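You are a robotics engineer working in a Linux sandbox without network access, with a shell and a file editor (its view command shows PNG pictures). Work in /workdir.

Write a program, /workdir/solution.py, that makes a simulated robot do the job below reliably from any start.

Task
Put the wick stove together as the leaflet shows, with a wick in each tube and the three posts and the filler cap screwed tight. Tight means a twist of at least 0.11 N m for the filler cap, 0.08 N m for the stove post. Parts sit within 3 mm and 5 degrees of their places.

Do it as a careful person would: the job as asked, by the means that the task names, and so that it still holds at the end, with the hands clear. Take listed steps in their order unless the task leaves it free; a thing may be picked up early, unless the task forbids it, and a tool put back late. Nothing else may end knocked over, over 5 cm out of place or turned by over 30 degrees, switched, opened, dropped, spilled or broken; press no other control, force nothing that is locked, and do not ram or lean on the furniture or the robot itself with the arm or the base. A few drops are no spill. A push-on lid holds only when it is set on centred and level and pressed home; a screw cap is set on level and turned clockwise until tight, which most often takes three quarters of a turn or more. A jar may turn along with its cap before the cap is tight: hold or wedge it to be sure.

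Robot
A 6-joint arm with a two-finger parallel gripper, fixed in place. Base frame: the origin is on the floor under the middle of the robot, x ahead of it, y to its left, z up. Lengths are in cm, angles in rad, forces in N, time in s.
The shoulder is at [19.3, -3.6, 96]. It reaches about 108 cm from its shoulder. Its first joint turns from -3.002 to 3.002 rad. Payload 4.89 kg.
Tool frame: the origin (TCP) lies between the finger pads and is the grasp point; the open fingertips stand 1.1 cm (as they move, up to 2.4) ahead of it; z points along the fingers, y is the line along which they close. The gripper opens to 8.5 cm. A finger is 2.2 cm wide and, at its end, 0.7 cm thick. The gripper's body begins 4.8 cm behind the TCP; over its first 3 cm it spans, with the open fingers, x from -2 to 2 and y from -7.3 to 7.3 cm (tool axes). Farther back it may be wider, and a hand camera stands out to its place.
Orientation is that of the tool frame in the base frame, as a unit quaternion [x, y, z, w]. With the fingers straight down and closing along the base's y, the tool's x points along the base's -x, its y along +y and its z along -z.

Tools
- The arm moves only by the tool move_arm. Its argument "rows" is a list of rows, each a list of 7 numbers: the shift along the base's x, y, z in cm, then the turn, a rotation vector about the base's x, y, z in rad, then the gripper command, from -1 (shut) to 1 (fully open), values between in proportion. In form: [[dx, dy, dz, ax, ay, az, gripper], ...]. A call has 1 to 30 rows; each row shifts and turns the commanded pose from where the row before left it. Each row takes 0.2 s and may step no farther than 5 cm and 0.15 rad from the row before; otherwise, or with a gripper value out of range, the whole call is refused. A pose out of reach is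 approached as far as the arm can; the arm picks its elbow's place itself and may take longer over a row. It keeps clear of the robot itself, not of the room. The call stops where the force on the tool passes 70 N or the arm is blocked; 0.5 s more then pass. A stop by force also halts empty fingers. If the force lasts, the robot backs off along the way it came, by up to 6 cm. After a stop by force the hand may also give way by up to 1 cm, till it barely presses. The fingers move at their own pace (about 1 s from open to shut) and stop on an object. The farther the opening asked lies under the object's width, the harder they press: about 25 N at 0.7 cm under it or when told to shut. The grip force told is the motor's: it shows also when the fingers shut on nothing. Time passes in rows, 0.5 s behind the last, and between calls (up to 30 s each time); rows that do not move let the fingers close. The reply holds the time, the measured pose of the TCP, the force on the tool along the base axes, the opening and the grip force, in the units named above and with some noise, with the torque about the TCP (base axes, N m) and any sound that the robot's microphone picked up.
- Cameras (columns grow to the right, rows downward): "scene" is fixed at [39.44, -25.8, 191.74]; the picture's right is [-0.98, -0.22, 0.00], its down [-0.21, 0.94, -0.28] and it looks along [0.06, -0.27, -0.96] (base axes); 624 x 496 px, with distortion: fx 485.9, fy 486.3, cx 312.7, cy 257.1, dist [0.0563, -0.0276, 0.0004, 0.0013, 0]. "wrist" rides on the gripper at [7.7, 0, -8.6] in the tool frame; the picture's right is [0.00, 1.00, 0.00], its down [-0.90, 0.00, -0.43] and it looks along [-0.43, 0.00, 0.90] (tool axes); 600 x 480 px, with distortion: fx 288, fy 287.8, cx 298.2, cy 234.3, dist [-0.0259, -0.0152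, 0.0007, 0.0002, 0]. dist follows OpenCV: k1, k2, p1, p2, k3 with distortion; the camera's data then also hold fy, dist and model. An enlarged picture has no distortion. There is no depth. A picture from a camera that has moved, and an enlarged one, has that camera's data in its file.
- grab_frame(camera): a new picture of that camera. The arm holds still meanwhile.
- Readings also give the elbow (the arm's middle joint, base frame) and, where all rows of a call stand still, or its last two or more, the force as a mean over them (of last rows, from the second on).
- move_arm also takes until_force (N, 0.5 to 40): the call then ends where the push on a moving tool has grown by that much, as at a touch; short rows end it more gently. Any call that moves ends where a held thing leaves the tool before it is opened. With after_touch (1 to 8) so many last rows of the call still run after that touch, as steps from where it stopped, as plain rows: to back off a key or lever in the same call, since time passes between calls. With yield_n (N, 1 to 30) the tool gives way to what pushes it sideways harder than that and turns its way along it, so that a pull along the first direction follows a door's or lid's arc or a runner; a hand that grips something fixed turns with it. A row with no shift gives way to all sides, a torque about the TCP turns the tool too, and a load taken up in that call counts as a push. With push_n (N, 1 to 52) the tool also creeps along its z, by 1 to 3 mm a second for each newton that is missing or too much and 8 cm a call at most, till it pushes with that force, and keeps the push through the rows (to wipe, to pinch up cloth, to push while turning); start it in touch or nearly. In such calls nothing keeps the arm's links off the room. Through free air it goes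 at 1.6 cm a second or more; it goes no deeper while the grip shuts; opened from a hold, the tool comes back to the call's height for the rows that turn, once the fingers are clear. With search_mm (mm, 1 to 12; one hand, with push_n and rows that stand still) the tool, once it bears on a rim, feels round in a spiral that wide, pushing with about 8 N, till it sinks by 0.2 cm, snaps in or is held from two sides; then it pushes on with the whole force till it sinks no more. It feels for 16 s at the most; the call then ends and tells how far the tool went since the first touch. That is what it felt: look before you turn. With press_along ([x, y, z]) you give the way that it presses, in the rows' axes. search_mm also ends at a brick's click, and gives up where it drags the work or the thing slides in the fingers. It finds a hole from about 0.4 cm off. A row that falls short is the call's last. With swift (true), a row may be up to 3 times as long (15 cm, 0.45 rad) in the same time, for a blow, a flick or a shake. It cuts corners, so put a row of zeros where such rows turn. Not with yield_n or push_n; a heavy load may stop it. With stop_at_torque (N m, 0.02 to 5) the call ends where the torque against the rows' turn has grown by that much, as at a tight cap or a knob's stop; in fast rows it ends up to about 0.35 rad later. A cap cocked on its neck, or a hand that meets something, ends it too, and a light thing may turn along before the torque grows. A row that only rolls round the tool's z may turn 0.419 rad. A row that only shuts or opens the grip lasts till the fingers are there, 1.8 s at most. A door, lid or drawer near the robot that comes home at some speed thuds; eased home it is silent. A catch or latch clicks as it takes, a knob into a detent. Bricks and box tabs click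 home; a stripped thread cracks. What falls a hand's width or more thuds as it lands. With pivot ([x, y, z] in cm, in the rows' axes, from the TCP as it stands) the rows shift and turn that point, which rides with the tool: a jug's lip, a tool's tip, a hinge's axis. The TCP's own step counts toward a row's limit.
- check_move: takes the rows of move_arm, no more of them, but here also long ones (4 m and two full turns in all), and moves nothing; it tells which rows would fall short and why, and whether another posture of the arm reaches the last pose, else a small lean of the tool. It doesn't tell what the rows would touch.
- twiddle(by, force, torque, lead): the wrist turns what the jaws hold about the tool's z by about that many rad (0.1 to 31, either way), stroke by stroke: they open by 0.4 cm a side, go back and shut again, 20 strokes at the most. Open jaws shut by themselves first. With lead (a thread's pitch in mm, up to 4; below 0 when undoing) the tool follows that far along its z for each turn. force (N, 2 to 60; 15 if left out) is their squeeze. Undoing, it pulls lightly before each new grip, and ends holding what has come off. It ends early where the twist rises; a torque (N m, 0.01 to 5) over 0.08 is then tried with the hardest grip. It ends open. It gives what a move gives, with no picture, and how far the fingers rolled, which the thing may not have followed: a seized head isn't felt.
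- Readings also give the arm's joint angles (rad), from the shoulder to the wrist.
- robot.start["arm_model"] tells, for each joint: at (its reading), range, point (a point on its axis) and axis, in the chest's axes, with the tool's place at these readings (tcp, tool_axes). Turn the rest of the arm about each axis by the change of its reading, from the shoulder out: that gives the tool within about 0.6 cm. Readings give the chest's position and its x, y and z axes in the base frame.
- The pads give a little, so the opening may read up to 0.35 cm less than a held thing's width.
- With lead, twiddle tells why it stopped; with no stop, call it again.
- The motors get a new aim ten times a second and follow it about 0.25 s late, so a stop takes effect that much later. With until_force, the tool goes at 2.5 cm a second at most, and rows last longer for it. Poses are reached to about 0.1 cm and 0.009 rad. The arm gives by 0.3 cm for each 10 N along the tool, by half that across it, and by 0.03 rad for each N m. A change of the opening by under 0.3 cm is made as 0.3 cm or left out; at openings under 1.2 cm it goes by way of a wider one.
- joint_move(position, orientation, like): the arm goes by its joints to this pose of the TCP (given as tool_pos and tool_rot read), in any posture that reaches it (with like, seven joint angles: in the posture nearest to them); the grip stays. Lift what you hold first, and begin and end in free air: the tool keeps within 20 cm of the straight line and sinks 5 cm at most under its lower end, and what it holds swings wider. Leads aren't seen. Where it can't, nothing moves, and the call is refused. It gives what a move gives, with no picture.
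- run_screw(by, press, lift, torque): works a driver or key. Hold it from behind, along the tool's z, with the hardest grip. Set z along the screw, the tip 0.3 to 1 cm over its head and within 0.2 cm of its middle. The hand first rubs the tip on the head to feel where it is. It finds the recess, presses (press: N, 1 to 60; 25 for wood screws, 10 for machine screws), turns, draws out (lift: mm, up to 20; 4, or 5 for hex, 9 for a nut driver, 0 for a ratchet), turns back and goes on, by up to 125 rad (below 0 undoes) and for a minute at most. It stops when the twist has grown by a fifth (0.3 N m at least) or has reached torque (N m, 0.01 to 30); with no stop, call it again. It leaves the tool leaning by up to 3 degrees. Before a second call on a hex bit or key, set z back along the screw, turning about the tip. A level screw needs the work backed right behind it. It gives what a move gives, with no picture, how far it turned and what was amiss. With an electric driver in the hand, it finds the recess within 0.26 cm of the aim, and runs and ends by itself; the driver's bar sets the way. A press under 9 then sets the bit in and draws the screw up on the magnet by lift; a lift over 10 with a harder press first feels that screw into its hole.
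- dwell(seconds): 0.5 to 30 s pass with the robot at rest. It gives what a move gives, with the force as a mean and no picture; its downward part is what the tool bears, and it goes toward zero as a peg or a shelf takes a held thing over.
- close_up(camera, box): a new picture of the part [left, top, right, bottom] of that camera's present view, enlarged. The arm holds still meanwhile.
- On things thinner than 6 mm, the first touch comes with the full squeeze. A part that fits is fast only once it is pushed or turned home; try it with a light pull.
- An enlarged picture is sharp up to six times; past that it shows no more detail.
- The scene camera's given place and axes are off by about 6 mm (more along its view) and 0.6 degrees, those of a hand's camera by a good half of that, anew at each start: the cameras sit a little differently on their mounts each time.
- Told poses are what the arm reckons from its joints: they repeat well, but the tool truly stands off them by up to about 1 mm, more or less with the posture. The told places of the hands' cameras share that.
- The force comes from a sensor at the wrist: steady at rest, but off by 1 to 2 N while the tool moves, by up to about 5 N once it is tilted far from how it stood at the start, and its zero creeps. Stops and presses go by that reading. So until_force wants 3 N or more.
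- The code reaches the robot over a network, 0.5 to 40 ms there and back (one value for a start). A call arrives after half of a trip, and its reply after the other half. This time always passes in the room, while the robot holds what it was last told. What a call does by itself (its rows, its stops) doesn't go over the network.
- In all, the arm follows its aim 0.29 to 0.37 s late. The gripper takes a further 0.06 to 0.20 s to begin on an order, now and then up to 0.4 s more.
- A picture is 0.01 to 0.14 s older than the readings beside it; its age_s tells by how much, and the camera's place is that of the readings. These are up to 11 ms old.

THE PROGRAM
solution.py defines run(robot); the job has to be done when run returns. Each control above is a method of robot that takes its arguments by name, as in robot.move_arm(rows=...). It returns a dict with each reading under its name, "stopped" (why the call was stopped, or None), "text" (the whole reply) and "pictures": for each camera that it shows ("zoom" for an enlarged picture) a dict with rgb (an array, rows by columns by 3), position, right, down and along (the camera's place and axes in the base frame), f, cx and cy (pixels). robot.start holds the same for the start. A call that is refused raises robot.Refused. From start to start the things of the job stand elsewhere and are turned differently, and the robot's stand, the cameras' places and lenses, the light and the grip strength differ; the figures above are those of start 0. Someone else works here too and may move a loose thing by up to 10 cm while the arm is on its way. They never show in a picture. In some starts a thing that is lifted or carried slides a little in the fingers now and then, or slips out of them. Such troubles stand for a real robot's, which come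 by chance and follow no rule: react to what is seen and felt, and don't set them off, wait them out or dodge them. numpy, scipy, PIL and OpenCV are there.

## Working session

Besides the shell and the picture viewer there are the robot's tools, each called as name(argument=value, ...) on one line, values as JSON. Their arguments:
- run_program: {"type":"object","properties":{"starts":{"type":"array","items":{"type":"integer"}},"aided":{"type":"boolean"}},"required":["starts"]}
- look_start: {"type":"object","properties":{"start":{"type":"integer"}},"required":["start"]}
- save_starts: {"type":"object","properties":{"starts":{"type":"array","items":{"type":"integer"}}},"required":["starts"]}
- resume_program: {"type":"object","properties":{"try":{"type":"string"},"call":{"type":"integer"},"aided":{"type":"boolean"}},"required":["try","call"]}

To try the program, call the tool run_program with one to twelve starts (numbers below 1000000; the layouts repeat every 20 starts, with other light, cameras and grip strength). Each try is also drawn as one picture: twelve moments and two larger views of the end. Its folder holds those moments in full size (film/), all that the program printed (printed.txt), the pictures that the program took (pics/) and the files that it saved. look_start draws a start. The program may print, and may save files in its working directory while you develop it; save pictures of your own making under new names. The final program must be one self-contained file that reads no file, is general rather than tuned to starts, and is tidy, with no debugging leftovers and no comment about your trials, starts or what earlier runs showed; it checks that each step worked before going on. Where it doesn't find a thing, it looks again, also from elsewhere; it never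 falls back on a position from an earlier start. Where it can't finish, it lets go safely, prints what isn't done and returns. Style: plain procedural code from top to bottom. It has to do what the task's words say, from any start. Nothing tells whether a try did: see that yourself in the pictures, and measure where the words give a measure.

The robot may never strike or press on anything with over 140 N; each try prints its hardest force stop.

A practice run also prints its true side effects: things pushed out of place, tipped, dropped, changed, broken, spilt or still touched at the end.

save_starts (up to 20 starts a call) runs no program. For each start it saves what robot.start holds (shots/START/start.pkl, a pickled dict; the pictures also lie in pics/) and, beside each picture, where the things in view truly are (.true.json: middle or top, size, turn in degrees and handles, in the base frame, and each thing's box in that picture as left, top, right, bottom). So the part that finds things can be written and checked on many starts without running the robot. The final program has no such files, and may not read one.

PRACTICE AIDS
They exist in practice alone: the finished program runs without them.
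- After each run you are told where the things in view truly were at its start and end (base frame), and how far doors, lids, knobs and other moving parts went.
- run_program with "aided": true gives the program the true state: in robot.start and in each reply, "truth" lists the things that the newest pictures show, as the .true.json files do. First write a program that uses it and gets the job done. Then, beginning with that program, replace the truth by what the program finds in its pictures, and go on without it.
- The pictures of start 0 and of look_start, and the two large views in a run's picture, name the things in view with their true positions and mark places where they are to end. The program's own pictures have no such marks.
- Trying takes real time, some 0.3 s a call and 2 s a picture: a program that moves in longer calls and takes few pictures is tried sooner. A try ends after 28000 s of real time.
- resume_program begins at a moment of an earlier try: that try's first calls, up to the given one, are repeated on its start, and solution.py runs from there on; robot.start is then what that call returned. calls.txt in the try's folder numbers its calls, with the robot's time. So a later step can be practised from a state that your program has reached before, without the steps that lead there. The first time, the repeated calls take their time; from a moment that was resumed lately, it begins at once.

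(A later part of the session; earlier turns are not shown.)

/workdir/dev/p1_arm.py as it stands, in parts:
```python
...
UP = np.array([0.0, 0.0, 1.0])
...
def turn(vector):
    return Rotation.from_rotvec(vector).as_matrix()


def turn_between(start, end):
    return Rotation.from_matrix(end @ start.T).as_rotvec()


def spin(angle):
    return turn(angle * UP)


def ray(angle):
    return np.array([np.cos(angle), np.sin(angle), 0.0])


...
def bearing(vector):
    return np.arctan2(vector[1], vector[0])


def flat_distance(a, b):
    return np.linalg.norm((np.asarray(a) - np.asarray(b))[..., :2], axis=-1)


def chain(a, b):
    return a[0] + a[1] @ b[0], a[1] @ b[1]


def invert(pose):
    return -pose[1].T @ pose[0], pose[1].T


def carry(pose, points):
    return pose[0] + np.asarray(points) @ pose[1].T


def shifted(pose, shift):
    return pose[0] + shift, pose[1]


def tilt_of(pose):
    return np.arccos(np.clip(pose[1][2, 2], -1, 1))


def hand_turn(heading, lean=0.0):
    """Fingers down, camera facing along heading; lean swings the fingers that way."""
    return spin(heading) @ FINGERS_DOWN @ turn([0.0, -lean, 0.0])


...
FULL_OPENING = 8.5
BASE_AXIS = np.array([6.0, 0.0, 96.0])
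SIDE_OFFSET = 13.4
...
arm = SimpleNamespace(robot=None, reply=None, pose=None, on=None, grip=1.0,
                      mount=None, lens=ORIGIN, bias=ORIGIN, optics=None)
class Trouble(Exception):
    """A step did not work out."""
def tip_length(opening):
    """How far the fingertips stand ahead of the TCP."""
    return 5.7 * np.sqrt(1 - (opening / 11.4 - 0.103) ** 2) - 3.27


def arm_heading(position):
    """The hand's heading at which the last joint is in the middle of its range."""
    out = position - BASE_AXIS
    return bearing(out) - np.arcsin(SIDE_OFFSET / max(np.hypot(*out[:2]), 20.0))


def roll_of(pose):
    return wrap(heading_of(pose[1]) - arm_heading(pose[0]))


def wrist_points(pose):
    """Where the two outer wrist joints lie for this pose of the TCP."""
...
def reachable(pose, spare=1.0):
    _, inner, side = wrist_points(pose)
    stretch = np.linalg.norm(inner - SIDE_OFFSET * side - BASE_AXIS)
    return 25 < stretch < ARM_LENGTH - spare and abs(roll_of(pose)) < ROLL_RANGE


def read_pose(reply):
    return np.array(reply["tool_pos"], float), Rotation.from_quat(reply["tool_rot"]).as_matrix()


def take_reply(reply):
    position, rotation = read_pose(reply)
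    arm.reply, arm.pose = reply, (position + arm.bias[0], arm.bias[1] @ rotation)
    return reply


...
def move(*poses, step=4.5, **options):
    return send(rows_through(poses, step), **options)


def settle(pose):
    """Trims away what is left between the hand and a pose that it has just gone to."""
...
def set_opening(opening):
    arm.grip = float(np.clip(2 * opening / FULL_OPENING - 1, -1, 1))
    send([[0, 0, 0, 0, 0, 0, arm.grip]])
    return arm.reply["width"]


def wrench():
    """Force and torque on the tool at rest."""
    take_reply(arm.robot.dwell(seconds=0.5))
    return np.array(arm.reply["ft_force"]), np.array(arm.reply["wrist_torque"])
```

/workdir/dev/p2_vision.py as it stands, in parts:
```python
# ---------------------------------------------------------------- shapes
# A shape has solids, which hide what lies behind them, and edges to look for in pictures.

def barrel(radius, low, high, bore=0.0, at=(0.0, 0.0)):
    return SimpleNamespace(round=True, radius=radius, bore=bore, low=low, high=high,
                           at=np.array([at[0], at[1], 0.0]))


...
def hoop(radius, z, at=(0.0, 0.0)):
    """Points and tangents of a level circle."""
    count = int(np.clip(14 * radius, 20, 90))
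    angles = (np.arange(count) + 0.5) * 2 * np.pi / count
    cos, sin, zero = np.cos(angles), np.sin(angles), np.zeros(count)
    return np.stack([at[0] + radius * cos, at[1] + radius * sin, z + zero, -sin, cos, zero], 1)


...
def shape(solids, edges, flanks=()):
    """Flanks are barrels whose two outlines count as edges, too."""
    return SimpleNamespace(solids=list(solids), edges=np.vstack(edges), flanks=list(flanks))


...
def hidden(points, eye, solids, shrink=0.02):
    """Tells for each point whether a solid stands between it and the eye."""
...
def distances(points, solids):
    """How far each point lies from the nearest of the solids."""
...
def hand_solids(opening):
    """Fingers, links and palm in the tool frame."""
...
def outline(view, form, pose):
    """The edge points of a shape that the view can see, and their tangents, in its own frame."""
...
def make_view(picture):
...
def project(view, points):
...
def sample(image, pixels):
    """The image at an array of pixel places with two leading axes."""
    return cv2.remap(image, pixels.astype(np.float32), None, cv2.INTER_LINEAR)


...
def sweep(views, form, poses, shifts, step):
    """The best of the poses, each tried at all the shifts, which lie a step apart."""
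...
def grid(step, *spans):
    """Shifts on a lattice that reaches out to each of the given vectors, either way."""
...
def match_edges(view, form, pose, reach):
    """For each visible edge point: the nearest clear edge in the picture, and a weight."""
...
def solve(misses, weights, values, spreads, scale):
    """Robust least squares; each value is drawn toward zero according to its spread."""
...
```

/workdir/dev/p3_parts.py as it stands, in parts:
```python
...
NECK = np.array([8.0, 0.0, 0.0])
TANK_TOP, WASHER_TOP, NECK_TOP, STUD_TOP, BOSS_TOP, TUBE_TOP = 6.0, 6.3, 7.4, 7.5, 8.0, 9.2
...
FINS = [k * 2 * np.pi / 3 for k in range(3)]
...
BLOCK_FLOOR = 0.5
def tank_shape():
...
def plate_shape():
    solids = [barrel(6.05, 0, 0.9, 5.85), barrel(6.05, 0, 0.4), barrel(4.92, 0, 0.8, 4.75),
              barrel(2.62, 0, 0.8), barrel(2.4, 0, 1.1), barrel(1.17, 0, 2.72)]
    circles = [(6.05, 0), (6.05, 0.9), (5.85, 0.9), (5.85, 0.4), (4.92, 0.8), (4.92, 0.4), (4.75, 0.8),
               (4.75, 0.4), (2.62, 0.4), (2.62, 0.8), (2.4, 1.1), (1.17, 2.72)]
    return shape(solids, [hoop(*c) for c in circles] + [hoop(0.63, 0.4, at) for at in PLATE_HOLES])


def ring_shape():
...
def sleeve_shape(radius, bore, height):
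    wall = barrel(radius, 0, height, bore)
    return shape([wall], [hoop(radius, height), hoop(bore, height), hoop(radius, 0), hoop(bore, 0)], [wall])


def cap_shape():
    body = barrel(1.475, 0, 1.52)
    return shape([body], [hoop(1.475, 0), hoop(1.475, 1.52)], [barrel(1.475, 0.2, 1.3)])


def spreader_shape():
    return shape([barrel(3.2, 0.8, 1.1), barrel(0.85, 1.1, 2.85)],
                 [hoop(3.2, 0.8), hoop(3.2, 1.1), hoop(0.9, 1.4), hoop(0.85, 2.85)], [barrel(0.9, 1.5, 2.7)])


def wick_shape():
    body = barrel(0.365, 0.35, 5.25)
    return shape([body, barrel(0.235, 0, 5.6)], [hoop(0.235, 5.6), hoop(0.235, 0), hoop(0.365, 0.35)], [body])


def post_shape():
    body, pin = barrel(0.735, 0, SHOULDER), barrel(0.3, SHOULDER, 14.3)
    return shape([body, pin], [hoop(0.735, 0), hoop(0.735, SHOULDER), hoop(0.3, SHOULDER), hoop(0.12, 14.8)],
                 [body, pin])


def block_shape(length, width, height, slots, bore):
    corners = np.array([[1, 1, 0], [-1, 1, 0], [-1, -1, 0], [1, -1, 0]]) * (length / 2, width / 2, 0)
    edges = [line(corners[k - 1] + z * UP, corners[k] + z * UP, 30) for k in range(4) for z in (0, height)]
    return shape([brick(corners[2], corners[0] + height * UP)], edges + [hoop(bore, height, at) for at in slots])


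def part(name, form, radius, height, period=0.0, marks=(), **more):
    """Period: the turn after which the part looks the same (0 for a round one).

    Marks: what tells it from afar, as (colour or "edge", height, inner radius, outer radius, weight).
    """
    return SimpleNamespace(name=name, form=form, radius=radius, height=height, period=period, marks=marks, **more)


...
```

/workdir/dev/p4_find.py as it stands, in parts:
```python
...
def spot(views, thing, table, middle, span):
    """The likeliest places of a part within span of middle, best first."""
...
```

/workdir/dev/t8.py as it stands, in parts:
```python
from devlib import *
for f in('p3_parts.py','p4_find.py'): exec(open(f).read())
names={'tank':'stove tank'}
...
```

View /workdir/view/m.png

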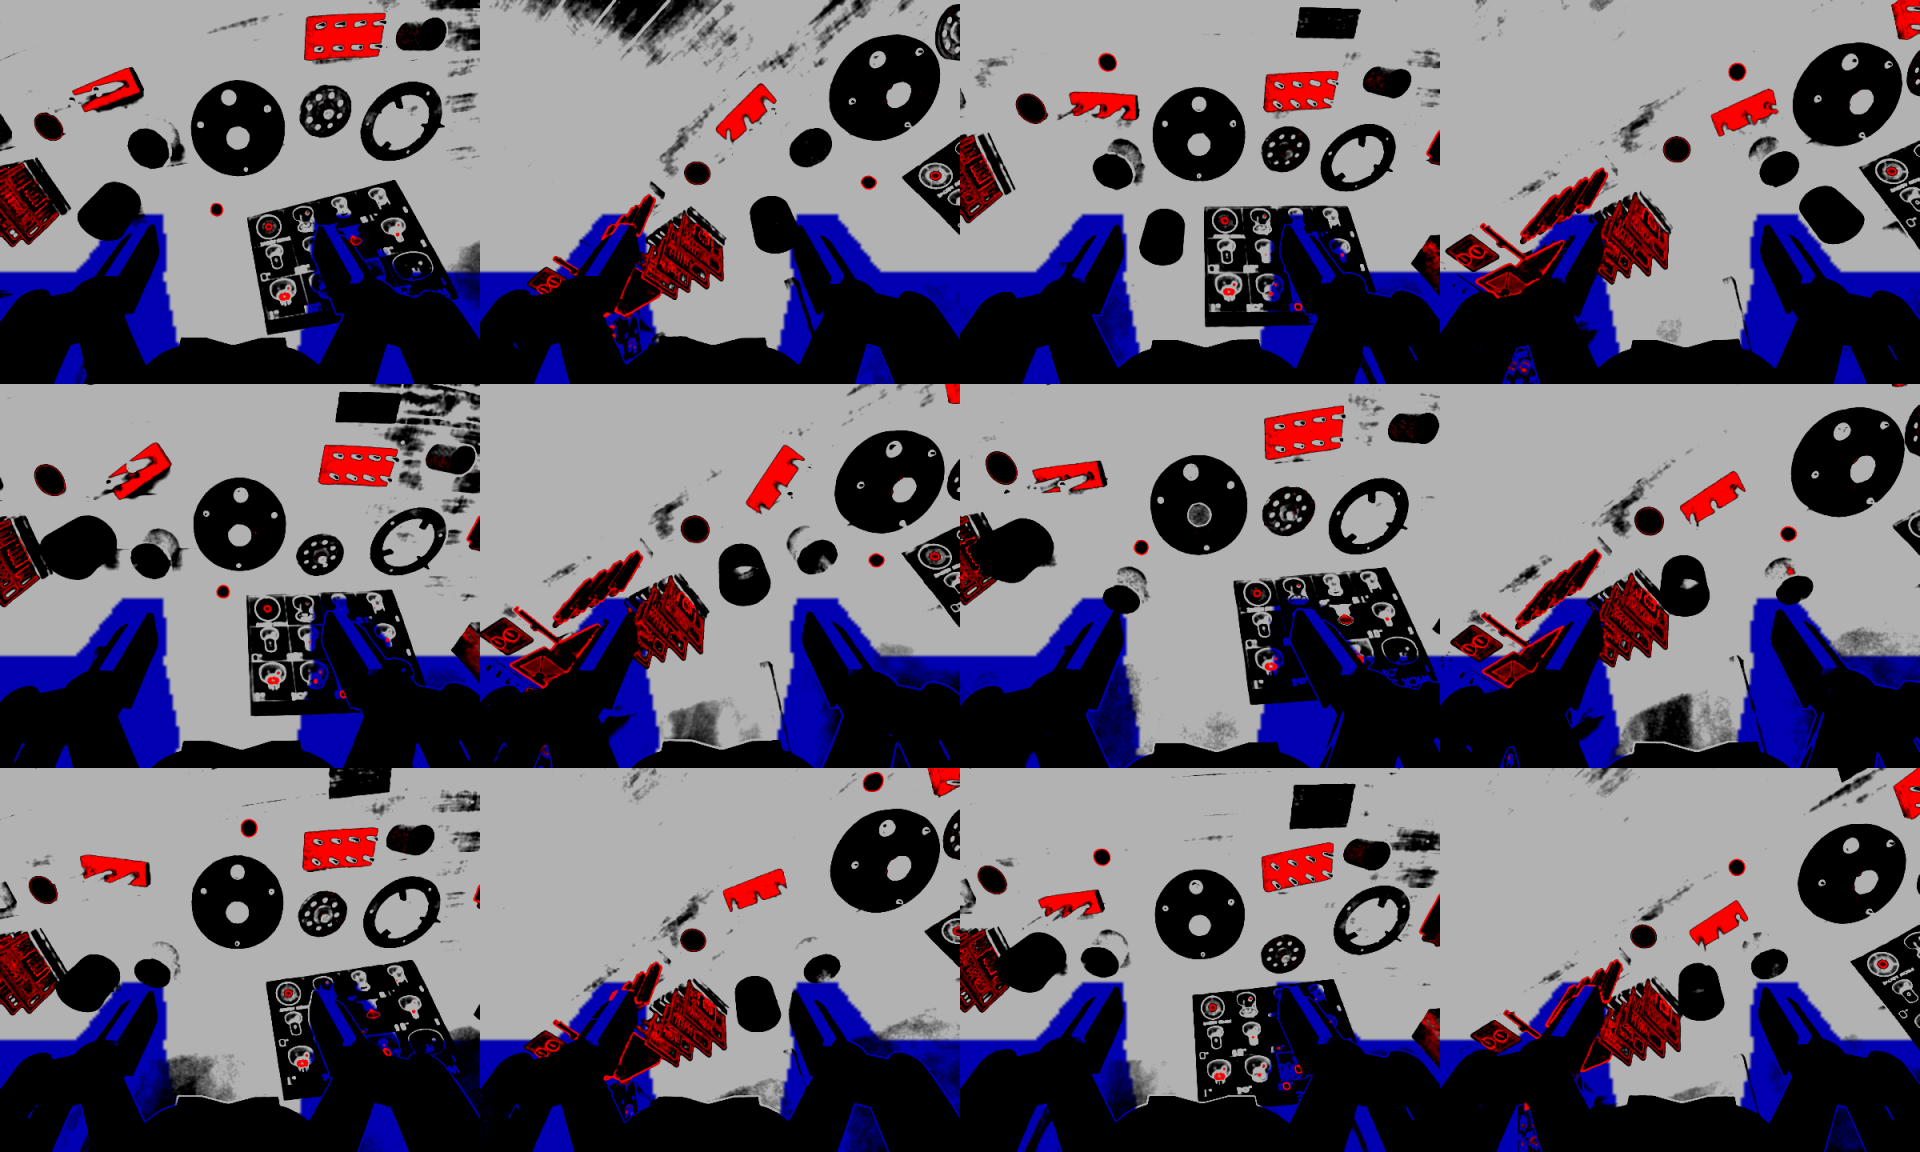

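```bash
cd /workdir/dev; python3 - <<'E'
s=open('p3_parts.py').read()
i=s.index('def part(name')
s=s[:i]+'''def kind(name, form, radius, height, period=0.0, marks=(), grip=None):
    """Period: the turn after which the part looks the same (0 for a round one).

    Marks: what tells it from afar, as (colour or "edge", height, inner radius, outer radius, weight).
    """
    return SimpleNamespace(name=name, form=form, radius=radius, height=height, period=period,
                           marks=marks, grip=grip)


def pinch(tips, width, opening, aside=0.0):
    """Fingertips at that height, round something that wide, that far off the part's axis."""
    return SimpleNamespace(tips=tips, width=width, opening=opening, aside=aside)


WICK_SLOTS = [np.array([x, y, BLOCK_FLOOR]) for x in (-5.4, -1.8, 1.8, 5.4) for y in (-1.9, 1.9)]
POST_SLOTS = [np.array([x, 0.0, BLOCK_FLOOR]) for x in (-5.0, 0.0, 5.0)]

TANK = kind("tank", tank_shape(), 10.2, TUBE_TOP, 2 * np.pi,
            [("green", 5.8, 6.5, 9.5, 1), ("green", 5.8, 12.5, 14, -0.7)])
CAP = kind("filler cap", cap_shape(), 1.5, 1.55, 0,
           [("red", 1.2, 0, 1.3, 1), ("red", 1.2, 2.4, 4, -1.5), ("yellow", 1.2, 2.4, 4, -1.5)],
           pinch(0.45, 2.96, 4.6))
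PLATE = kind("burner plate", plate_shape(), 6.05, 2.8, np.pi / 4,
             [("edge", 0.6, 5.9, 6.2, 0.7), ("dark", 0.6, 0, 5.6, 0.6), ("dark", 0.6, 7.2, 8.2, -0.5),
              ("green", 0.6, 0, 5.6, -1)],
             pinch(1.35, 2.35, 4.2))
WICK = kind("wick", wick_shape(), 0.37, 5.6, grip=pinch(4.2, 0.75, 2.0))
NARROW = kind("narrow chimney", sleeve_shape(2.86, 2.69, 7.0), 2.86, 7.0, 0,
              [("edge", 7, 2.6, 2.95, 0.8), ("dark", 7, 0, 2.5, 0.6), ("dark", 3.5, 5, 6.5, -0.6),
               ("green", 7, 0, 2.5, -1)],
              pinch(4.4, 5.7, 7.6))
SPREADER = kind("flame spreader", spreader_shape(), 3.2, 3.0, 0,
                [("yellow", 1.1, 0, 3.0, 1), ("yellow", 1.1, 4.2, 6, -1.5)],
                pinch(1.6, 1.8, 3.6))
MIDDLE = kind("middle chimney", sleeve_shape(4.66, 4.48, 8.8), 4.66, 8.8, 0,
              [("edge", 8.8, 4.35, 4.8, 1.1), ("dark", 8.8, 0, 4, 0.3), ("green", 8.8, 0, 4, -1)],
              pinch(7.5, 0.3, 2.0, 4.5))
JACKET = kind("green jacket", sleeve_shape(5.755, 5.59, 10.6), 5.76, 10.6, 0,
              [("edge", 10.6, 5.45, 5.9, 0.8), ("green", 10.6, 4.6, 5.7, 0.7), ("green", 5, 10, 12, -0.7)],
              pinch(9.0, 0.28, 2.0, 5.62))
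POST = kind("post", post_shape(), 0.74, 14.8, grip=pinch(12.2, 1.47, 3.0))
RING = kind("pan ring", ring_shape(), 9.72, 2.4, 2 * np.pi / 3,
            [("dark", 0.3, 7, 9.3, 1), ("dark", 0.3, 0, 4.2, -0.5), ("dark", 0.3, 10.8, 12, -0.5)],
            pinch(0.6, 5.0, 6.8, 7.15))
WICK_BLOCK = kind("wick block", block_shape(14.6, 7.6, 2.55, WICK_SLOTS, 0.45), 8.2, 6.1, np.pi,
                  [("wood", 2.6, 0, 3.4, 0.5), ("wood", 2.6, 3.4, 7, 1.0), ("wood", 2.6, 9.5, 11.5, -2)])
POST_BLOCK = kind("post block", block_shape(14.0, 5.0, 2.8, POST_SLOTS, 0.87), 7.4, 15.3, np.pi,
                  [("wood", 2.8, 0, 2.4, 0.6), ("wood", 2.8, 3.5, 6.8, 1.5), ("wood", 2.8, 9, 11, -3)])


'''
open('p3_parts.py','w').write(s)
E
cat > p5_look.py <<'E'
# ---------------------------------------------------------------- what stands where
# A piece stands on the bench (on is None), on another piece, or is held by the arm.

USUAL_BENCH_HEIGHT = 73.0

bench = SimpleNamespace(height=USUAL_BENCH_HEIGHT, middle=None, pieces=[], overviews=[], tank=None)


def add_piece(its_kind, on=None, pose=None):
    bench.pieces.append(SimpleNamespace(kind=its_kind, on=on, pose=pose))
    return bench.pieces[-1]


def is_known(piece):
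    return piece.pose is not None and (piece.on is None or is_known(piece.on))


def pose_of(piece):
    return piece.pose if piece.on is None else chain(pose_of(piece.on), piece.pose)


def put(piece, pose, on):
    piece.on, piece.pose = on, pose if on is None else chain(invert(pose_of(on)), pose)


def riders(piece):
    return [other for other in bench.pieces if other.on is piece]


def others(piece):
    return [other for other in bench.pieces
            if other is not piece and other.on is not piece and is_known(other)]


def loaded_form(piece):
    """The shape of a piece together with what stands on it."""
    def moved(barrels, place):
        return [barrel(b.radius, b.low + place[0][2], b.high + place[0][2], b.bore, carry(place, b.at))
                for b in barrels if b.round]

    form = piece.kind.form
    solids, edges, flanks = list(form.solids), [form.edges], list(form.flanks)
    for rider in riders(piece):
        place, form = rider.pose, rider.kind.form
        solids += moved(form.solids, place)
        flanks += moved(form.flanks, place)
        edges.append(np.hstack([carry(place, form.edges[:, :3]), form.edges[:, 3:] @ place[1].T]))
    return shape(solids, edges, flanks)


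def bounds(piece, margin):
    """Points round a piece and what stands on it."""
    points = [carry(pose_of(piece), hoop(piece.kind.radius + margin, z)[:, :3])
              for z in (-margin / 2, piece.kind.height + margin / 2)]
    return np.vstack(points + [bounds(rider, margin) for rider in riders(piece)])


# ---------------------------------------------------------------- looking


def look(around=None):
    """A picture from the hand's camera, enlarged to the given points if there are any."""
    size = np.array(arm.optics.rgb.shape[1::-1])
    if around is None:
        view = make_view(arm.robot.grab_frame(camera="wrist")["pictures"]["wrist"])
    else:
        arm.optics.pose = chain(chain(arm.pose, arm.mount), arm.lens)
        pixels = np.clip(project(arm.optics, around), 0, size)
        half = size / 2 * np.clip(np.max(np.ptp(pixels, axis=0) / size), 1 / 6, 0.99)
        middle = np.clip((pixels.min(0) + pixels.max(0)) / 2, half, size - 1 - half)
        box = [float(x) for x in (*(middle - half), *(middle + half))]
        view = make_view(arm.robot.close_up(camera="wrist", box=box)["pictures"]["zoom"])
    arm.pose, view.read = chain(view.told, invert(arm.mount)), read_pose(arm.reply)
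    arm.bias = (arm.bias[0] + 0.3 * (arm.pose[0] - view.read[0] - arm.bias[0]),
                turn(0.3 * turn_between(arm.bias[1] @ view.read[1], arm.pose[1])) @ arm.bias[1])
    view.pose, view.hand = chain(view.told, arm.lens), (arm.pose, hand_solids(arm.reply["width"]))
    if around is None:
        coarse = np.dstack(np.meshgrid(*[np.arange(2, length, 4.0) for length in size]))
        rays = np.dstack([(coarse - view.centre) / view.focal, np.ones(coarse.shape[:2])])
        covered = hidden(carry(arm.mount, 40 * rays.reshape(-1, 3)), arm.mount[0], view.hand[1])
        covered = cv2.dilate(covered.reshape(coarse.shape[:2]).astype(np.float32), np.ones((5, 5)))
        view.free = cv2.resize(1 - covered, tuple(size))
    return view


def prepare(views, piece, place):
    """Tells the views what may hide a piece at that place, and gives its shape."""
    near = [(pose_of(other), other.kind.form.solids) for other in others(piece)
            if flat_distance(pose_of(other)[0], place) < 25]
    for view in views:
        view.blockers = [view.hand] + near
    return loaded_form(piece)


def fit_standing(piece, views, pose, slack, swing=0.0):
    """Fits a piece that stands on the bench within slack of a pose, turned by swing at most."""
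    form, step = prepare(views, piece, pose[0]), np.clip(slack / 6, 0.1, 0.3)
    swing = min(swing, piece.kind.period / 2)
    angles = np.linspace(-swing, swing, 2 * int(swing * piece.kind.radius / (1.5 * step)) + 1)
    poses = [(pose[0], spin(angle - angles.mean()) @ pose[1]) for angle in angles]
    pose = sweep(views, form, poses, grid(step, slack * ray(0), slack * ray(np.pi / 2)), step)
    return refine(views, form, pose, (0.3, 0.3, 0, 0, 0, 0.05 * bool(piece.kind.period)))


def identify(piece, views, middle, span):
    """Looks for a piece in wide views within span of middle, and notes where it is."""
    piece.on = piece.pose = None
    fits = []
    for place, score in spot(views, piece.kind, bench.height, middle, span):
        taken = any(other.on is None and flat_distance(other.pose[0], place) < 0.6 * other.kind.radius
                    and other.kind is not RING for other in others(piece))
        showing = [view for view in views if sample(view.free, project(view, place[None, None]))[0, 0] > 0.5]
        if score > 0.3 and showing and not taken:
            pose, quality = fit_standing(piece, showing, (place, np.eye(3)), 2.0, np.pi)
            fits.append((score + quality, quality, pose))
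    if fits and max(fit[0] for fit in fits) > 0.9:
        piece.pose = max(fits, key=lambda fit: fit[0])[2]
    return piece.pose is not None


def sight(piece):
    """Measures a piece on the bench from where the hand is, also if it has been moved nearby."""
    for _ in range(2):
        pose, quality = fit_standing(piece, [look(bounds(piece, 1.2))], piece.pose, 0.9, 0.08)
        if quality > 0.45:
            piece.pose = pose
            return True
        if not identify(piece, [look()], piece.pose[0], 14):
            break
    return False


def look_around(swings, distance):
    """Wide views of the bench from high up, at these bearings from the middle of the work."""
    views, out = [], bench.middle - BASE_AXIS
    for swing in swings:
        heading = bearing(out) + swing
        place = BASE_AXIS + np.clip(np.hypot(*out[:2]) - 4, 52, 68) * distance * ray(heading)
        arm.grip = 1.0
        travel(within_reach((place, hand_turn(heading, 0.1)), bench.height + 46))
        views.append(look())
    return views


def search(piece):
    """Looks for a piece from one set of viewpoints after the other."""
    for swings, distance in (((0.4, 0, -0.4), 1.0), ((-0.7, -0.2, 0.25, 0.7), 1.12), ((1.2, 0.1, -1.2), 0.8)):
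        if identify(piece, look_around(swings, distance), bench.middle, 70):
            return
    raise Trouble(f"the {piece.kind.name} is not to be seen")


def viewpoint(point, distance, roll, lean=0.0):
    """The pose of the hand whose camera has the point straight ahead."""
    rotation = hand_turn(arm_heading(point) + roll, lean)
    return point - rotation @ (arm.mount[0] + distance * arm.mount[1][:, 2]), rotation


def calibrate():
    """Looks at the tank from all sides to learn how the camera sits and how high the bench is."""
    tank, views = bench.tank, []
    for distance, roll, lean in ((32, 0.3, -0.4), (23, 1.9, 0), (32, 1.0, 0.25), (22, 0.2, 0),
                                 (24, -0.6, 0.4), (23, -1.8, 0), (30, -1.2, -0.4), (21, -0.2, -0.25)):
        hand = viewpoint(tank.pose[0] + BOSS_TOP * UP, distance, roll, lean)
        if reachable(hand):
            move(hand) if views else travel(hand)
            settle(hand)
            view = look(bounds(tank, 0.5))
            pose, _ = fit_standing(tank, [view], tank.pose, 1.0)
            view.tank, quality = refine([view], TANK.form, pose, (1, 1, 1, 0.01, 0.01, 0.05))
            if quality > 0.7 and all(flat_distance(view.tank[0], v.tank[0]) < 1.6 for v in views):
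                views.append(view)
            else:
                return False
    if len(views) < 5:
        return False
    matches = [match_edges(view, TANK.form, view.tank, 2.5) for view in views]

    def misses(values):
        pose = (views[0].tank[0] + values[6:9], spin(values[9]) @ tank.pose[1])
        found = []
        for view, (local, pixels, normals, _) in zip(views, matches):
            view.pose = chain(view.told, (values[:3], turn(values[3:6])))
            found.append(((project(view, carry(pose, local)) - pixels) * normals).sum(1))
        return np.concatenate(found)

    values, weights = np.zeros(10), np.concatenate([match[3] for match in matches])
    for scale in (50, 5, 1.5):
        values = solve(misses, weights, values, np.array([0.4] * 3 + [0.008] * 3 + [2, 2, 2, 0.1]), scale)
    if np.median(np.abs(misses(values))) > 1.0:
        return False
    arm.lens = (values[:3], turn(values[3:6]))
    tank.pose = (views[0].tank[0] + values[6:9], spin(values[9]) @ tank.pose[1])
    bench.height = tank.pose[0][2]
    offsets = np.linalg.lstsq(np.vstack([np.hstack([view.read[1], np.eye(3)]) for view in views]),
                              np.concatenate([view.told[0] - view.read[0] for view in views]), rcond=None)[0]
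    turns = Rotation.from_matrix([view.read[1].T @ view.told[1] for view in views])
    arm.mount, arm.bias = (offsets[:3], turns.mean().as_matrix()), (offsets[3:], np.eye(3))
    take_reply(arm.reply)
    return True


def survey(robot):
    """Finds the tank, calibrates on it, and notes where the other things lie."""
    scene = make_view(robot.start["pictures"]["scene"])
    eye, along = scene.pose[0], scene.pose[1][:, 2]
    bench.middle = eye + along * (bench.height - eye[2]) / along[2]
    place, score = spot([scene], TANK, bench.height, bench.middle, 60)[0]
    if score > 0.6:
        bench.middle = place
    bench.overviews = look_around((0.5, 0, -0.5), 1.0)
    identify(bench.tank, bench.overviews, bench.middle, 70)
    for attempt in range(4):
        if attempt or not is_known(bench.tank):
            search(bench.tank)
        if calibrate():
            break
    else:
        raise Trouble("the tank could not be measured")
    bench.middle = bench.tank.pose[0]
    for view in bench.overviews:
        view.pose = chain(view.told, arm.lens)
        view.bare = cv2.erode(view.masks["bare"] * view.free, np.ones((9, 9)))
    for piece in bench.pieces:
        if piece.on is None and piece is not bench.tank:
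            identify(piece, bench.overviews, bench.middle, 65)


E
cat > p6_hand.py <<'E'
# ---------------------------------------------------------------- getting about

HOVER = 7.0


def within_reach(pose, height):
    """The pose at that height, drawn in toward the robot as far as its reach asks."""
    place = np.array([*pose[0][:2], height])
    inward = -ray(bearing(place - BASE_AXIS))
    for pull in range(40):
        if reachable((place + pull * inward, pose[1])):
            return place + pull * inward, pose[1]
    return place, pose[1]


def travel(goal):
    """Goes up, over whatever stands on the way, and down to the goal."""
    held = riders(arm)
    height = bench.height + 30
    if held:
        path = np.linspace(pose_of(held[0])[0], chain(goal, held[0].pose)[0], 20)
        tops = [bounds(other, 0)[:, 2].max() for other in others(held[0])
                if flat_distance(path, pose_of(other)[0]).min() < other.kind.radius + held[0].kind.radius + 8]
        height = max(tops + [bench.height + 11]) + 3.5 + arm.pose[0][2] - bounds(held[0], 0)[:, 2].min()
    rise, fall = ([within_reach(end, z) for z in np.arange(height, end[0][2] + 0.5, -4.0)]
                  for end in (arm.pose, goal))
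    if rise and move(*rise[::-1]) or move(*fall[:1] or [goal]) or fall and move(*fall[1:], goal):
        raise Trouble("the arm met something on its way")
    if np.linalg.norm(arm.pose[0] - goal[0]) > 1.0:
        move(goal)


def hand_points(hand, opening):
    """Points on the fingers, palm, camera and wrist, and the room that each takes up."""
    half, tip = opening / 2, tip_length(opening)
    corners = [(1.1, half + 0.7, tip), (1.1, half + 1.3, tip - 0.7), (1.1, half + 1.3, tip - 2.2),
               (1.6, half + 2.2, tip - 3.8), (2, half + 3.4, -4.8), (2, half + 3.4, -7.8), (3, 3, -5.5), (4, 4, -11)]
    points = [(a * x, b * y, z) for x, y, z in corners for a in (-1, 0, 1) for b in (-1, 1)]
    points += [(x, y, z) for x in (5.5, 8, 10.5) for y in (-2.5, 0, 2.5) for z in (-7, -11)]
    outer, inner, side = wrist_points(hand)
    housings = [outer, inner, inner - 0.5 * SIDE_OFFSET * side, inner - SIDE_OFFSET * side]
    return np.vstack([carry(hand, points), housings]), np.r_[np.zeros(len(points)), [7.0] * len(housings)]


def crowding(hands, opening, piece):
    """For each pose of the hand: how near it comes to other things, on the way down to it."""
    points = np.array([hand_points(hand, opening)[0] for hand in hands])
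    gaps = np.full(points.shape[:2], np.inf)
    for other in others(piece):
        local = carry(invert(pose_of(other)), points)
        gaps = np.minimum(gaps, distances(local, other.kind.form.solids))
    gaps -= hand_points(hands[0], opening)[1]
    bare = np.max([sample(view.bare, project(view, points)) for view in bench.overviews], axis=0)
    return 4 * np.clip(1.5 - gaps.min(1), 0, None) ** 2 + 8 * (1 - bare).mean(1)


# ---------------------------------------------------------------- picking up


def plan_grasp(piece):
    """The grasp with most room and least lean, as the pose of the hand."""
    grip, pose = piece.kind.grip, pose_of(piece)
    if piece.kind is RING:
        headings = [(bearing(pose[1][:, 0]) + fin - side * np.pi / 2, side) for fin in FINS for side in (-1, 1)]
    else:
        headings = [(bearing(pose[0] - BASE_AXIS) + k * np.pi / 12, side)
                    for k in range(-9, 10) for side in ((-1, 1) if grip.aside else (0,))]
    hands, costs = [], []
    for heading, side in headings:
        for lean in np.arange(0, 0.8, 0.1):
            rotation = hand_turn(heading, lean)
            tips = pose[0] + side * grip.aside * rotation[:, 1] + (grip.tips + 1.1 * np.sin(lean)) * UP
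            tips += 0.5 * np.sin(lean) * ray(heading)
            hand = (tips - tip_length(grip.width) * rotation[:, 2], rotation)
            if reachable(hand) and reachable(shifted(hand, HOVER * UP)):
                hands.append(hand)
                costs.append(4 * lean + 0.3 * abs(roll_of(hand) - 0.2) ** 2)
                break
    if not hands:
        raise Trouble(f"the {piece.kind.name} is out of reach")
    return hands[np.argmin(costs + crowding(hands, grip.opening, piece))]


def pad_point(piece):
    """The middle of the patch by which the piece is held."""
    return carry(arm.pose, (tip_length(piece.kind.grip.width) - 0.7) * UP)


def check_hold(piece):
    """Measures how the piece sits in the fingers; tells whether it is there at all."""
    view, axes, pivot = look(bounds(piece, 0.8)), arm.pose[1], pad_point(piece)
    pose, spreads = pose_of(piece), (0.1, 0.05, 0.05, 0.01, 0.02, 0.02)
    form = prepare([view], piece, pose[0])
    fits = [refine([view], form, pose, spreads, axes, 6.0, pivot)]
    if fits[0][1] < 0.6:
        swings = [turn(angle * axes[:, 1]) for angle in np.arange(-0.3, 0.31, 0.02)]
        poses = [(pivot + swing @ (pose[0] - pivot), swing @ pose[1]) for swing in swings]
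        shifts = grid(0.1, 0.6 * axes[:, 0], 0.15 * axes[:, 1], 0.9 * UP) - 0.5 * UP
        fits.append(refine([view], form, sweep([view], form, poses, shifts, 0.1), spreads, axes, 6.0, pivot))
    pose, quality = max(fits, key=lambda fit: fit[1])
    if quality > 0.35:
        put(piece, pose, arm)
    return quality > 0.35


def pick_up(piece):
    stand, grip = piece.on or piece, piece.kind.grip
    for _ in range(6):
        if not is_known(stand):
            search(stand)
        grasp = plan_grasp(piece)
        before = pose_of(piece)
        arm.grip = 2 * grip.opening / FULL_OPENING - 1
        travel(shifted(grasp, HOVER * UP))
        if not sight(stand) or flat_distance(before[0], pose_of(piece)[0]) > 2.0:
            continue
        grasp = chain(pose_of(piece), chain(invert(before), grasp))
        move(shifted(grasp, 0.6 * HOVER * UP))
        if move(grasp, step=0.5, until_force=6):
            move(shifted(arm.pose, HOVER * UP))
            continue
        settle(grasp)
        if abs(set_opening(0) - grip.width) < min(0.45, 0.7 * grip.width):
            where, on = piece.pose, piece.on
            put(piece, pose_of(piece), arm)
            piece.pose[0][1] += np.sign(piece.pose[0][1]) * grip.aside - piece.pose[0][1]
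            if check_hold(piece):
                move(shifted(arm.pose, 4 * UP), step=1.0)
                return
            piece.pose, piece.on = where, on
        set_opening(grip.opening)
        move(shifted(arm.pose, HOVER * UP))
    raise Trouble(f"the {piece.kind.name} could not be picked up")


# ---------------------------------------------------------------- setting down


def hand_for(piece, seat, lift=0.0):
    """The pose of the hand that has the piece that far above its seat on the tank."""
    return shifted(chain(chain(bench.tank.pose, seat), invert(piece.pose)), lift * UP)


def best_turn(piece, seat):
    """The seat, turned to the one of its like positions that suits the hand best."""
    step = piece.kind.period or np.pi / 12
    seats = [(seat[0], spin(angle) @ seat[1]) for angle in np.arange(0, 2 * np.pi - 0.01, step)]
    seats = [s for s in seats if reachable(hand_for(piece, s)) and reachable(hand_for(piece, s, 12))]
    if not seats:
        raise Trouble("the tank is out of reach")
    hands = [hand_for(piece, s) for s in seats]
    costs = [0.3 * abs(roll_of(hand) - 0.2) ** 2 for hand in hands]
    return seats[np.argmin(costs + crowding(hands, piece.kind.grip.width + 1, piece))]


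def track_tank(around):
    """Measures the tank and what is on it, from a picture enlarged to the given points."""
    tank, view = bench.tank, look(around)
    form = prepare([view], tank, tank.pose[0])
    pose, quality = refine([view], form, tank.pose, (0.1, 0.1, 0.02, 0, 0, 0.005), reach=7.0)
    if quality > 0.45:
        tank.pose = pose
    return quality > 0.45


def line_up(piece, seat, lift):
    """Brings the piece to hang that far above its seat."""
    for _ in range(2):
        move(hand_for(piece, seat, lift), step=1.5)
        check_hold(piece)
        track_tank(carry(chain(bench.tank.pose, seat), hoop(piece.kind.radius + 4, 1)[:, :3]))
        if np.linalg.norm(hand_for(piece, seat, lift)[0] - arm.pose[0]) < 0.15:
            break


def gap_under(piece, seat):
    return (pose_of(piece)[0] - chain(bench.tank.pose, seat)[0])[2]


def let_go(piece, on):
    set_opening(max(piece.kind.grip.width + 0.8, 1.4))
    put(piece, pose_of(piece), on)
    move(shifted(arm.pose, 4 * UP), step=1.0)


E
cat > p7_steps.py <<'E'
# ---------------------------------------------------------------- the job


def lay_out():
    bench.tank = add_piece(TANK)
    for its_kind in (CAP, SPREADER, JACKET, RING, PLATE, MIDDLE, NARROW):
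        add_piece(its_kind)
    for block_kind, its_kind, slots in ((WICK_BLOCK, WICK, WICK_SLOTS), (POST_BLOCK, POST, POST_SLOTS)):
        block = add_piece(block_kind)
        for slot in slots:
            add_piece(its_kind, block, (slot, np.eye(3)))


def wake(robot):
    arm.robot, arm.optics = robot, make_view(robot.start["pictures"]["wrist"])
    take_reply(robot.start)
    arm.mount = chain(invert(arm.pose), arm.optics.told)


def of_kind(its_kind):
    return [piece for piece in bench.pieces if piece.kind is its_kind]
E
cat > dbg.py <<'E'


# ======== development harness
import pickle,os,time,sys,traceback
np.set_printoptions(suppress=True,precision=3,linewidth=200)
D=SimpleNamespace(n=0,log=open('log.txt','w'),k=0,pics=True,t0=time.time(),last=None)
def note(*a):
    print(f'[{D.n}]',*a,file=D.log,flush=True)
class Proxy:
    def __init__(s,r): s.r=r; s.start=r.start; s.Refused=r.Refused
    def __getattr__(s,name):
        def f(**k):
            D.n+=1; r=getattr(s.r,name)(**k)
            if r.get('truth'): D.truth=r['truth']
            if name not in('grab_frame','close_up'):
                kk={a:b for a,b in k.items() if a!='rows'}
                if kk or r['stopped'] or 'heard' in r['text'] or 'sound' in r['text']:
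                    t=r['text']; extra=[l for l in t.split('\n') if not l.startswith(('clock','tool_','ft_','wrist_','width','finger_','joint','elbow','chest'))]
                    note(' ',name,kk,len(k.get('rows',[])),'z %.2f'%r['tool_pos'][2],'F',r['ft_force'],'T',r['wrist_torque'],'w',r['width'],' '.join(extra)[:400])
            return r
        return f
def overlay(v,form,pose,label):
    im=(v.rgb[...,::-1]*1.25).clip(0,255).astype(np.uint8).copy()
    P,_=outline(v,form,pose)
    if len(P):
        for u in project(v,carry(pose,P)): cv2.circle(im,tuple(int(x) for x in np.round(u*16)),14,(255,0,255),-1,cv2.LINE_AA,4)
    cv2.putText(im,label,(5,20),0,.65,(0,255,255),2); return im
_prepare=prepare
def prepare(views,piece,place):
    D.last=piece; return _prepare(views,piece,place)
_refine=refine
def refine(views,form,pose,spreads,axes=np.eye(3),reach=5.0,pivot=None):
    p,q=_refine(views,form,pose,spreads,axes,reach,pivot); who=sys._getframe(1).f_code.co_name; D.k+=1
    name=D.last.kind.name if D.last else ''
    note(f'  fit#{D.k} {who} {name} q={q:.2f} n={sum(len(outline(v,form,p)[0]) for v in views)}',p[0],'d',axes.T@(p[0]-pose[0]),axes.T@turn_between(pose[1],p[1]),'tilt %.3f'%tilt_of(p))
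    if D.pics:
        os.makedirs('fits',exist_ok=True); cv2.imwrite(f'fits/{D.k:03d}.jpg',overlay(views[0],form,p,f'{D.k} [{D.n}] {who} {name} {q:.2f}'))
    return p,q
KINDS={k.name:k for k in (TANK,CAP,PLATE,WICK,NARROW,SPREADER,MIDDLE,JACKET,POST,RING,WICK_BLOCK,POST_BLOCK)}
def save_state(tag,extra=None):
    idx=lambda o:None if o is None else 'arm' if o is arm else [i for i,p in enumerate(bench.pieces) if p is o][0]
    P=[{**vars(p),'kind':p.kind.name,'on':idx(p.on)} for p in bench.pieces]
    if not os.path.exists('over.pkl'): pickle.dump([SimpleNamespace(**{k:(np.zeros((480,600,1),bool) if k=='rgb' else x) for k,x in vars(v).items() if k in('rgb','pose','told','focal','centre','dist','bare')}) for v in bench.overviews],open('over.pkl','wb'))
    o=arm.optics; o=SimpleNamespace(rgb=np.zeros((480,600,1),bool),focal=o.focal,centre=o.centre,dist=o.dist,pose=o.pose)
    pickle.dump(dict(P=P,n=D.n,bench={k:v for k,v in vars(bench).items() if k not in('pieces','overviews','tank')},arm={**{k:v for k,v in vars(arm).items() if k not in('robot','optics','reply')},'optics':o,'reply':{k:v for k,v in arm.reply.items() if k!='pictures'}},extra=extra),open(f'state_{tag}.pkl','wb'))
    note('STATE',tag,'call',D.n,'t %.0f'%arm.reply['clock'],'real %.0f'%(time.time()-D.t0))
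def load_state(robot,run_,tag):
    S=pickle.load(open(f'/workdir/runs/{run_}/state_{tag}.pkl','rb'))
    bench.overviews=pickle.load(open(f'/workdir/runs/{run_}/over.pkl','rb')); vars(bench).update(S['bench']); vars(arm).update(S['arm']); arm.robot=robot
    bench.pieces[:]=[SimpleNamespace(**{**p,'kind':KINDS[p['kind']]}) for p in S['P']]
    for p in bench.pieces: p.on=None if p.on is None else arm if p.on=='arm' else bench.pieces[p.on]
    bench.tank=bench.pieces[0]; D.n=S['n']
    return S['extra']
def truth(name):
    look(); take_reply(arm.robot.dwell(seconds=.5))
    return [(t['centre'],t['foot_top_z'],t['tilt'],t['yaw']) for t in getattr(D,'truth',[]) if name in t['name']]
E
cat > e1.py <<'E'
def run(robot):
    robot=Proxy(robot); lay_out(); wake(robot); note('mount',arm.mount[0])
    survey(robot); note('mount',arm.mount[0],'lens',arm.lens[0],turn_between(np.eye(3),arm.lens[1]),'bias',arm.bias[0],'h',bench.height)
    for p in bench.pieces:
        if p.on is None: note(p.kind.name,p.pose and (p.pose[0],np.degrees(bearing(p.pose[1][:,0]))))
    save_state('survey')
    cap=of_kind(CAP)[0]; pick_up(cap)
    seat=best_turn(cap,(NECK+WASHER_TOP*UP,np.eye(3)))
    travel(hand_for(cap,seat,5)); line_up(cap,seat,5); line_up(cap,seat,1.8)
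    save_state('cap',seat)
    move(hand_for(cap,seat,1.4)); move(hand_for(cap,seat,-.2),step=.1,until_force=4); note('gap',gap_under(cap,seat),wrench())
    save_state('cap2',seat)
E
cat > build.sh <<'E'
#!/bin/bash
cd /workdir/dev; cat p1_arm.py p2_vision.py p3_parts.py p4_find.py p5_look.py p6_hand.py p7_steps.py > ../solution.py
[ -n "$1" ] && cat dbg.py "$@" >> ../solution.py
python3 -m pyflakes ../solution.py 2>/dev/null | head; python3 -m py_compile ../solution.py && wc -l ../solution.py
E
chmod +x build.sh; ./build.sh e1.py
```

```text
1139 ../solution.py
```

run_program(starts=[2], aided=true)

```text
start 2: the program ran to its end; ended at 82 s after 65 calls; force stops 0; side effects: stove filler is still touched; picture: runs/010_start2/film.png
truly, at the start (base frame, cm): stove tank middle [57.3, -50.7, 77.6], turned -141.0 degrees; burner plate middle [78.7, -43.6, 74.4], turned -142.0 degrees; stiff wick middle [67.2, -20.4, 76.3], turned -133.0 degrees; stiff wick middle [64.7, -23.0, 76.3], turned -133.0 degrees; stiff wick middle [62.3, -25.6, 76.3], turned -133.0 degrees; stiff wick middle [59.8, -28.3, 76.3], turned -133.0 degrees; stiff wick middle [70.0, -23.0, 76.3], turned -133.0 degrees; stiff wick middle [67.5, -25.6, 76.3], turned -133.0 degrees; stiff wick middle [65.0, -28.2, 76.3], turned -133.0 degrees; stiff wick middle [62.6, -30.9, 76.3], turned -133.0 degrees; narrow chimney middle [80.5, -10.7, 76.5], turned -70.0 degrees; middle chimney middle [47.4, -66.0, 77.4], turned -132.0 degrees; green jacket middle [43.2, -79.6, 78.3], turned 44.0 degrees; flame spreader middle [25.0, -78.7, 74.5], turned -124.0 degrees; pan ring middle [88.7, -27.9, 74.2], turned -115.0 degrees; filler cap middle [36.9, -44.4, 73.8], turned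 -64.0 degrees
truly, at the end (base frame, cm): stove tank middle [57.3, -50.8, 77.6], turned -141.0 degrees; burner plate middle [78.7, -43.6, 74.4], turned -142.0 degrees; stiff wick middle [67.2, -20.4, 76.3], turned -133.0 degrees; stiff wick middle [64.7, -23.0, 76.3], turned -133.0 degrees; stiff wick middle [62.3, -25.6, 76.3], turned -133.0 degrees; stiff wick middle [59.8, -28.3, 76.3], turned -133.0 degrees; stiff wick middle [70.0, -23.0, 76.3], turned -133.0 degrees; stiff wick middle [67.5, -25.6, 76.3], turned -133.0 degrees; stiff wick middle [65.0, -28.2, 76.3], turned -133.0 degrees; stiff wick middle [62.6, -30.9, 76.3], turned -133.0 degrees; narrow chimney middle [80.5, -10.7, 76.5], turned -70.0 degrees; middle chimney middle [47.4, -66.0, 77.4], turned -132.0 degrees; green jacket middle [43.2, -79.6, 78.3], turned 44.0 degrees; flame spreader middle [25.0, -78.7, 74.5], turned -124.0 degrees; pan ring middle [88.7, -27.9, 74.2], turned -115.0 degrees; filler cap middle [52.2, -44.6, 80.7], turned -24.0 degrees
```

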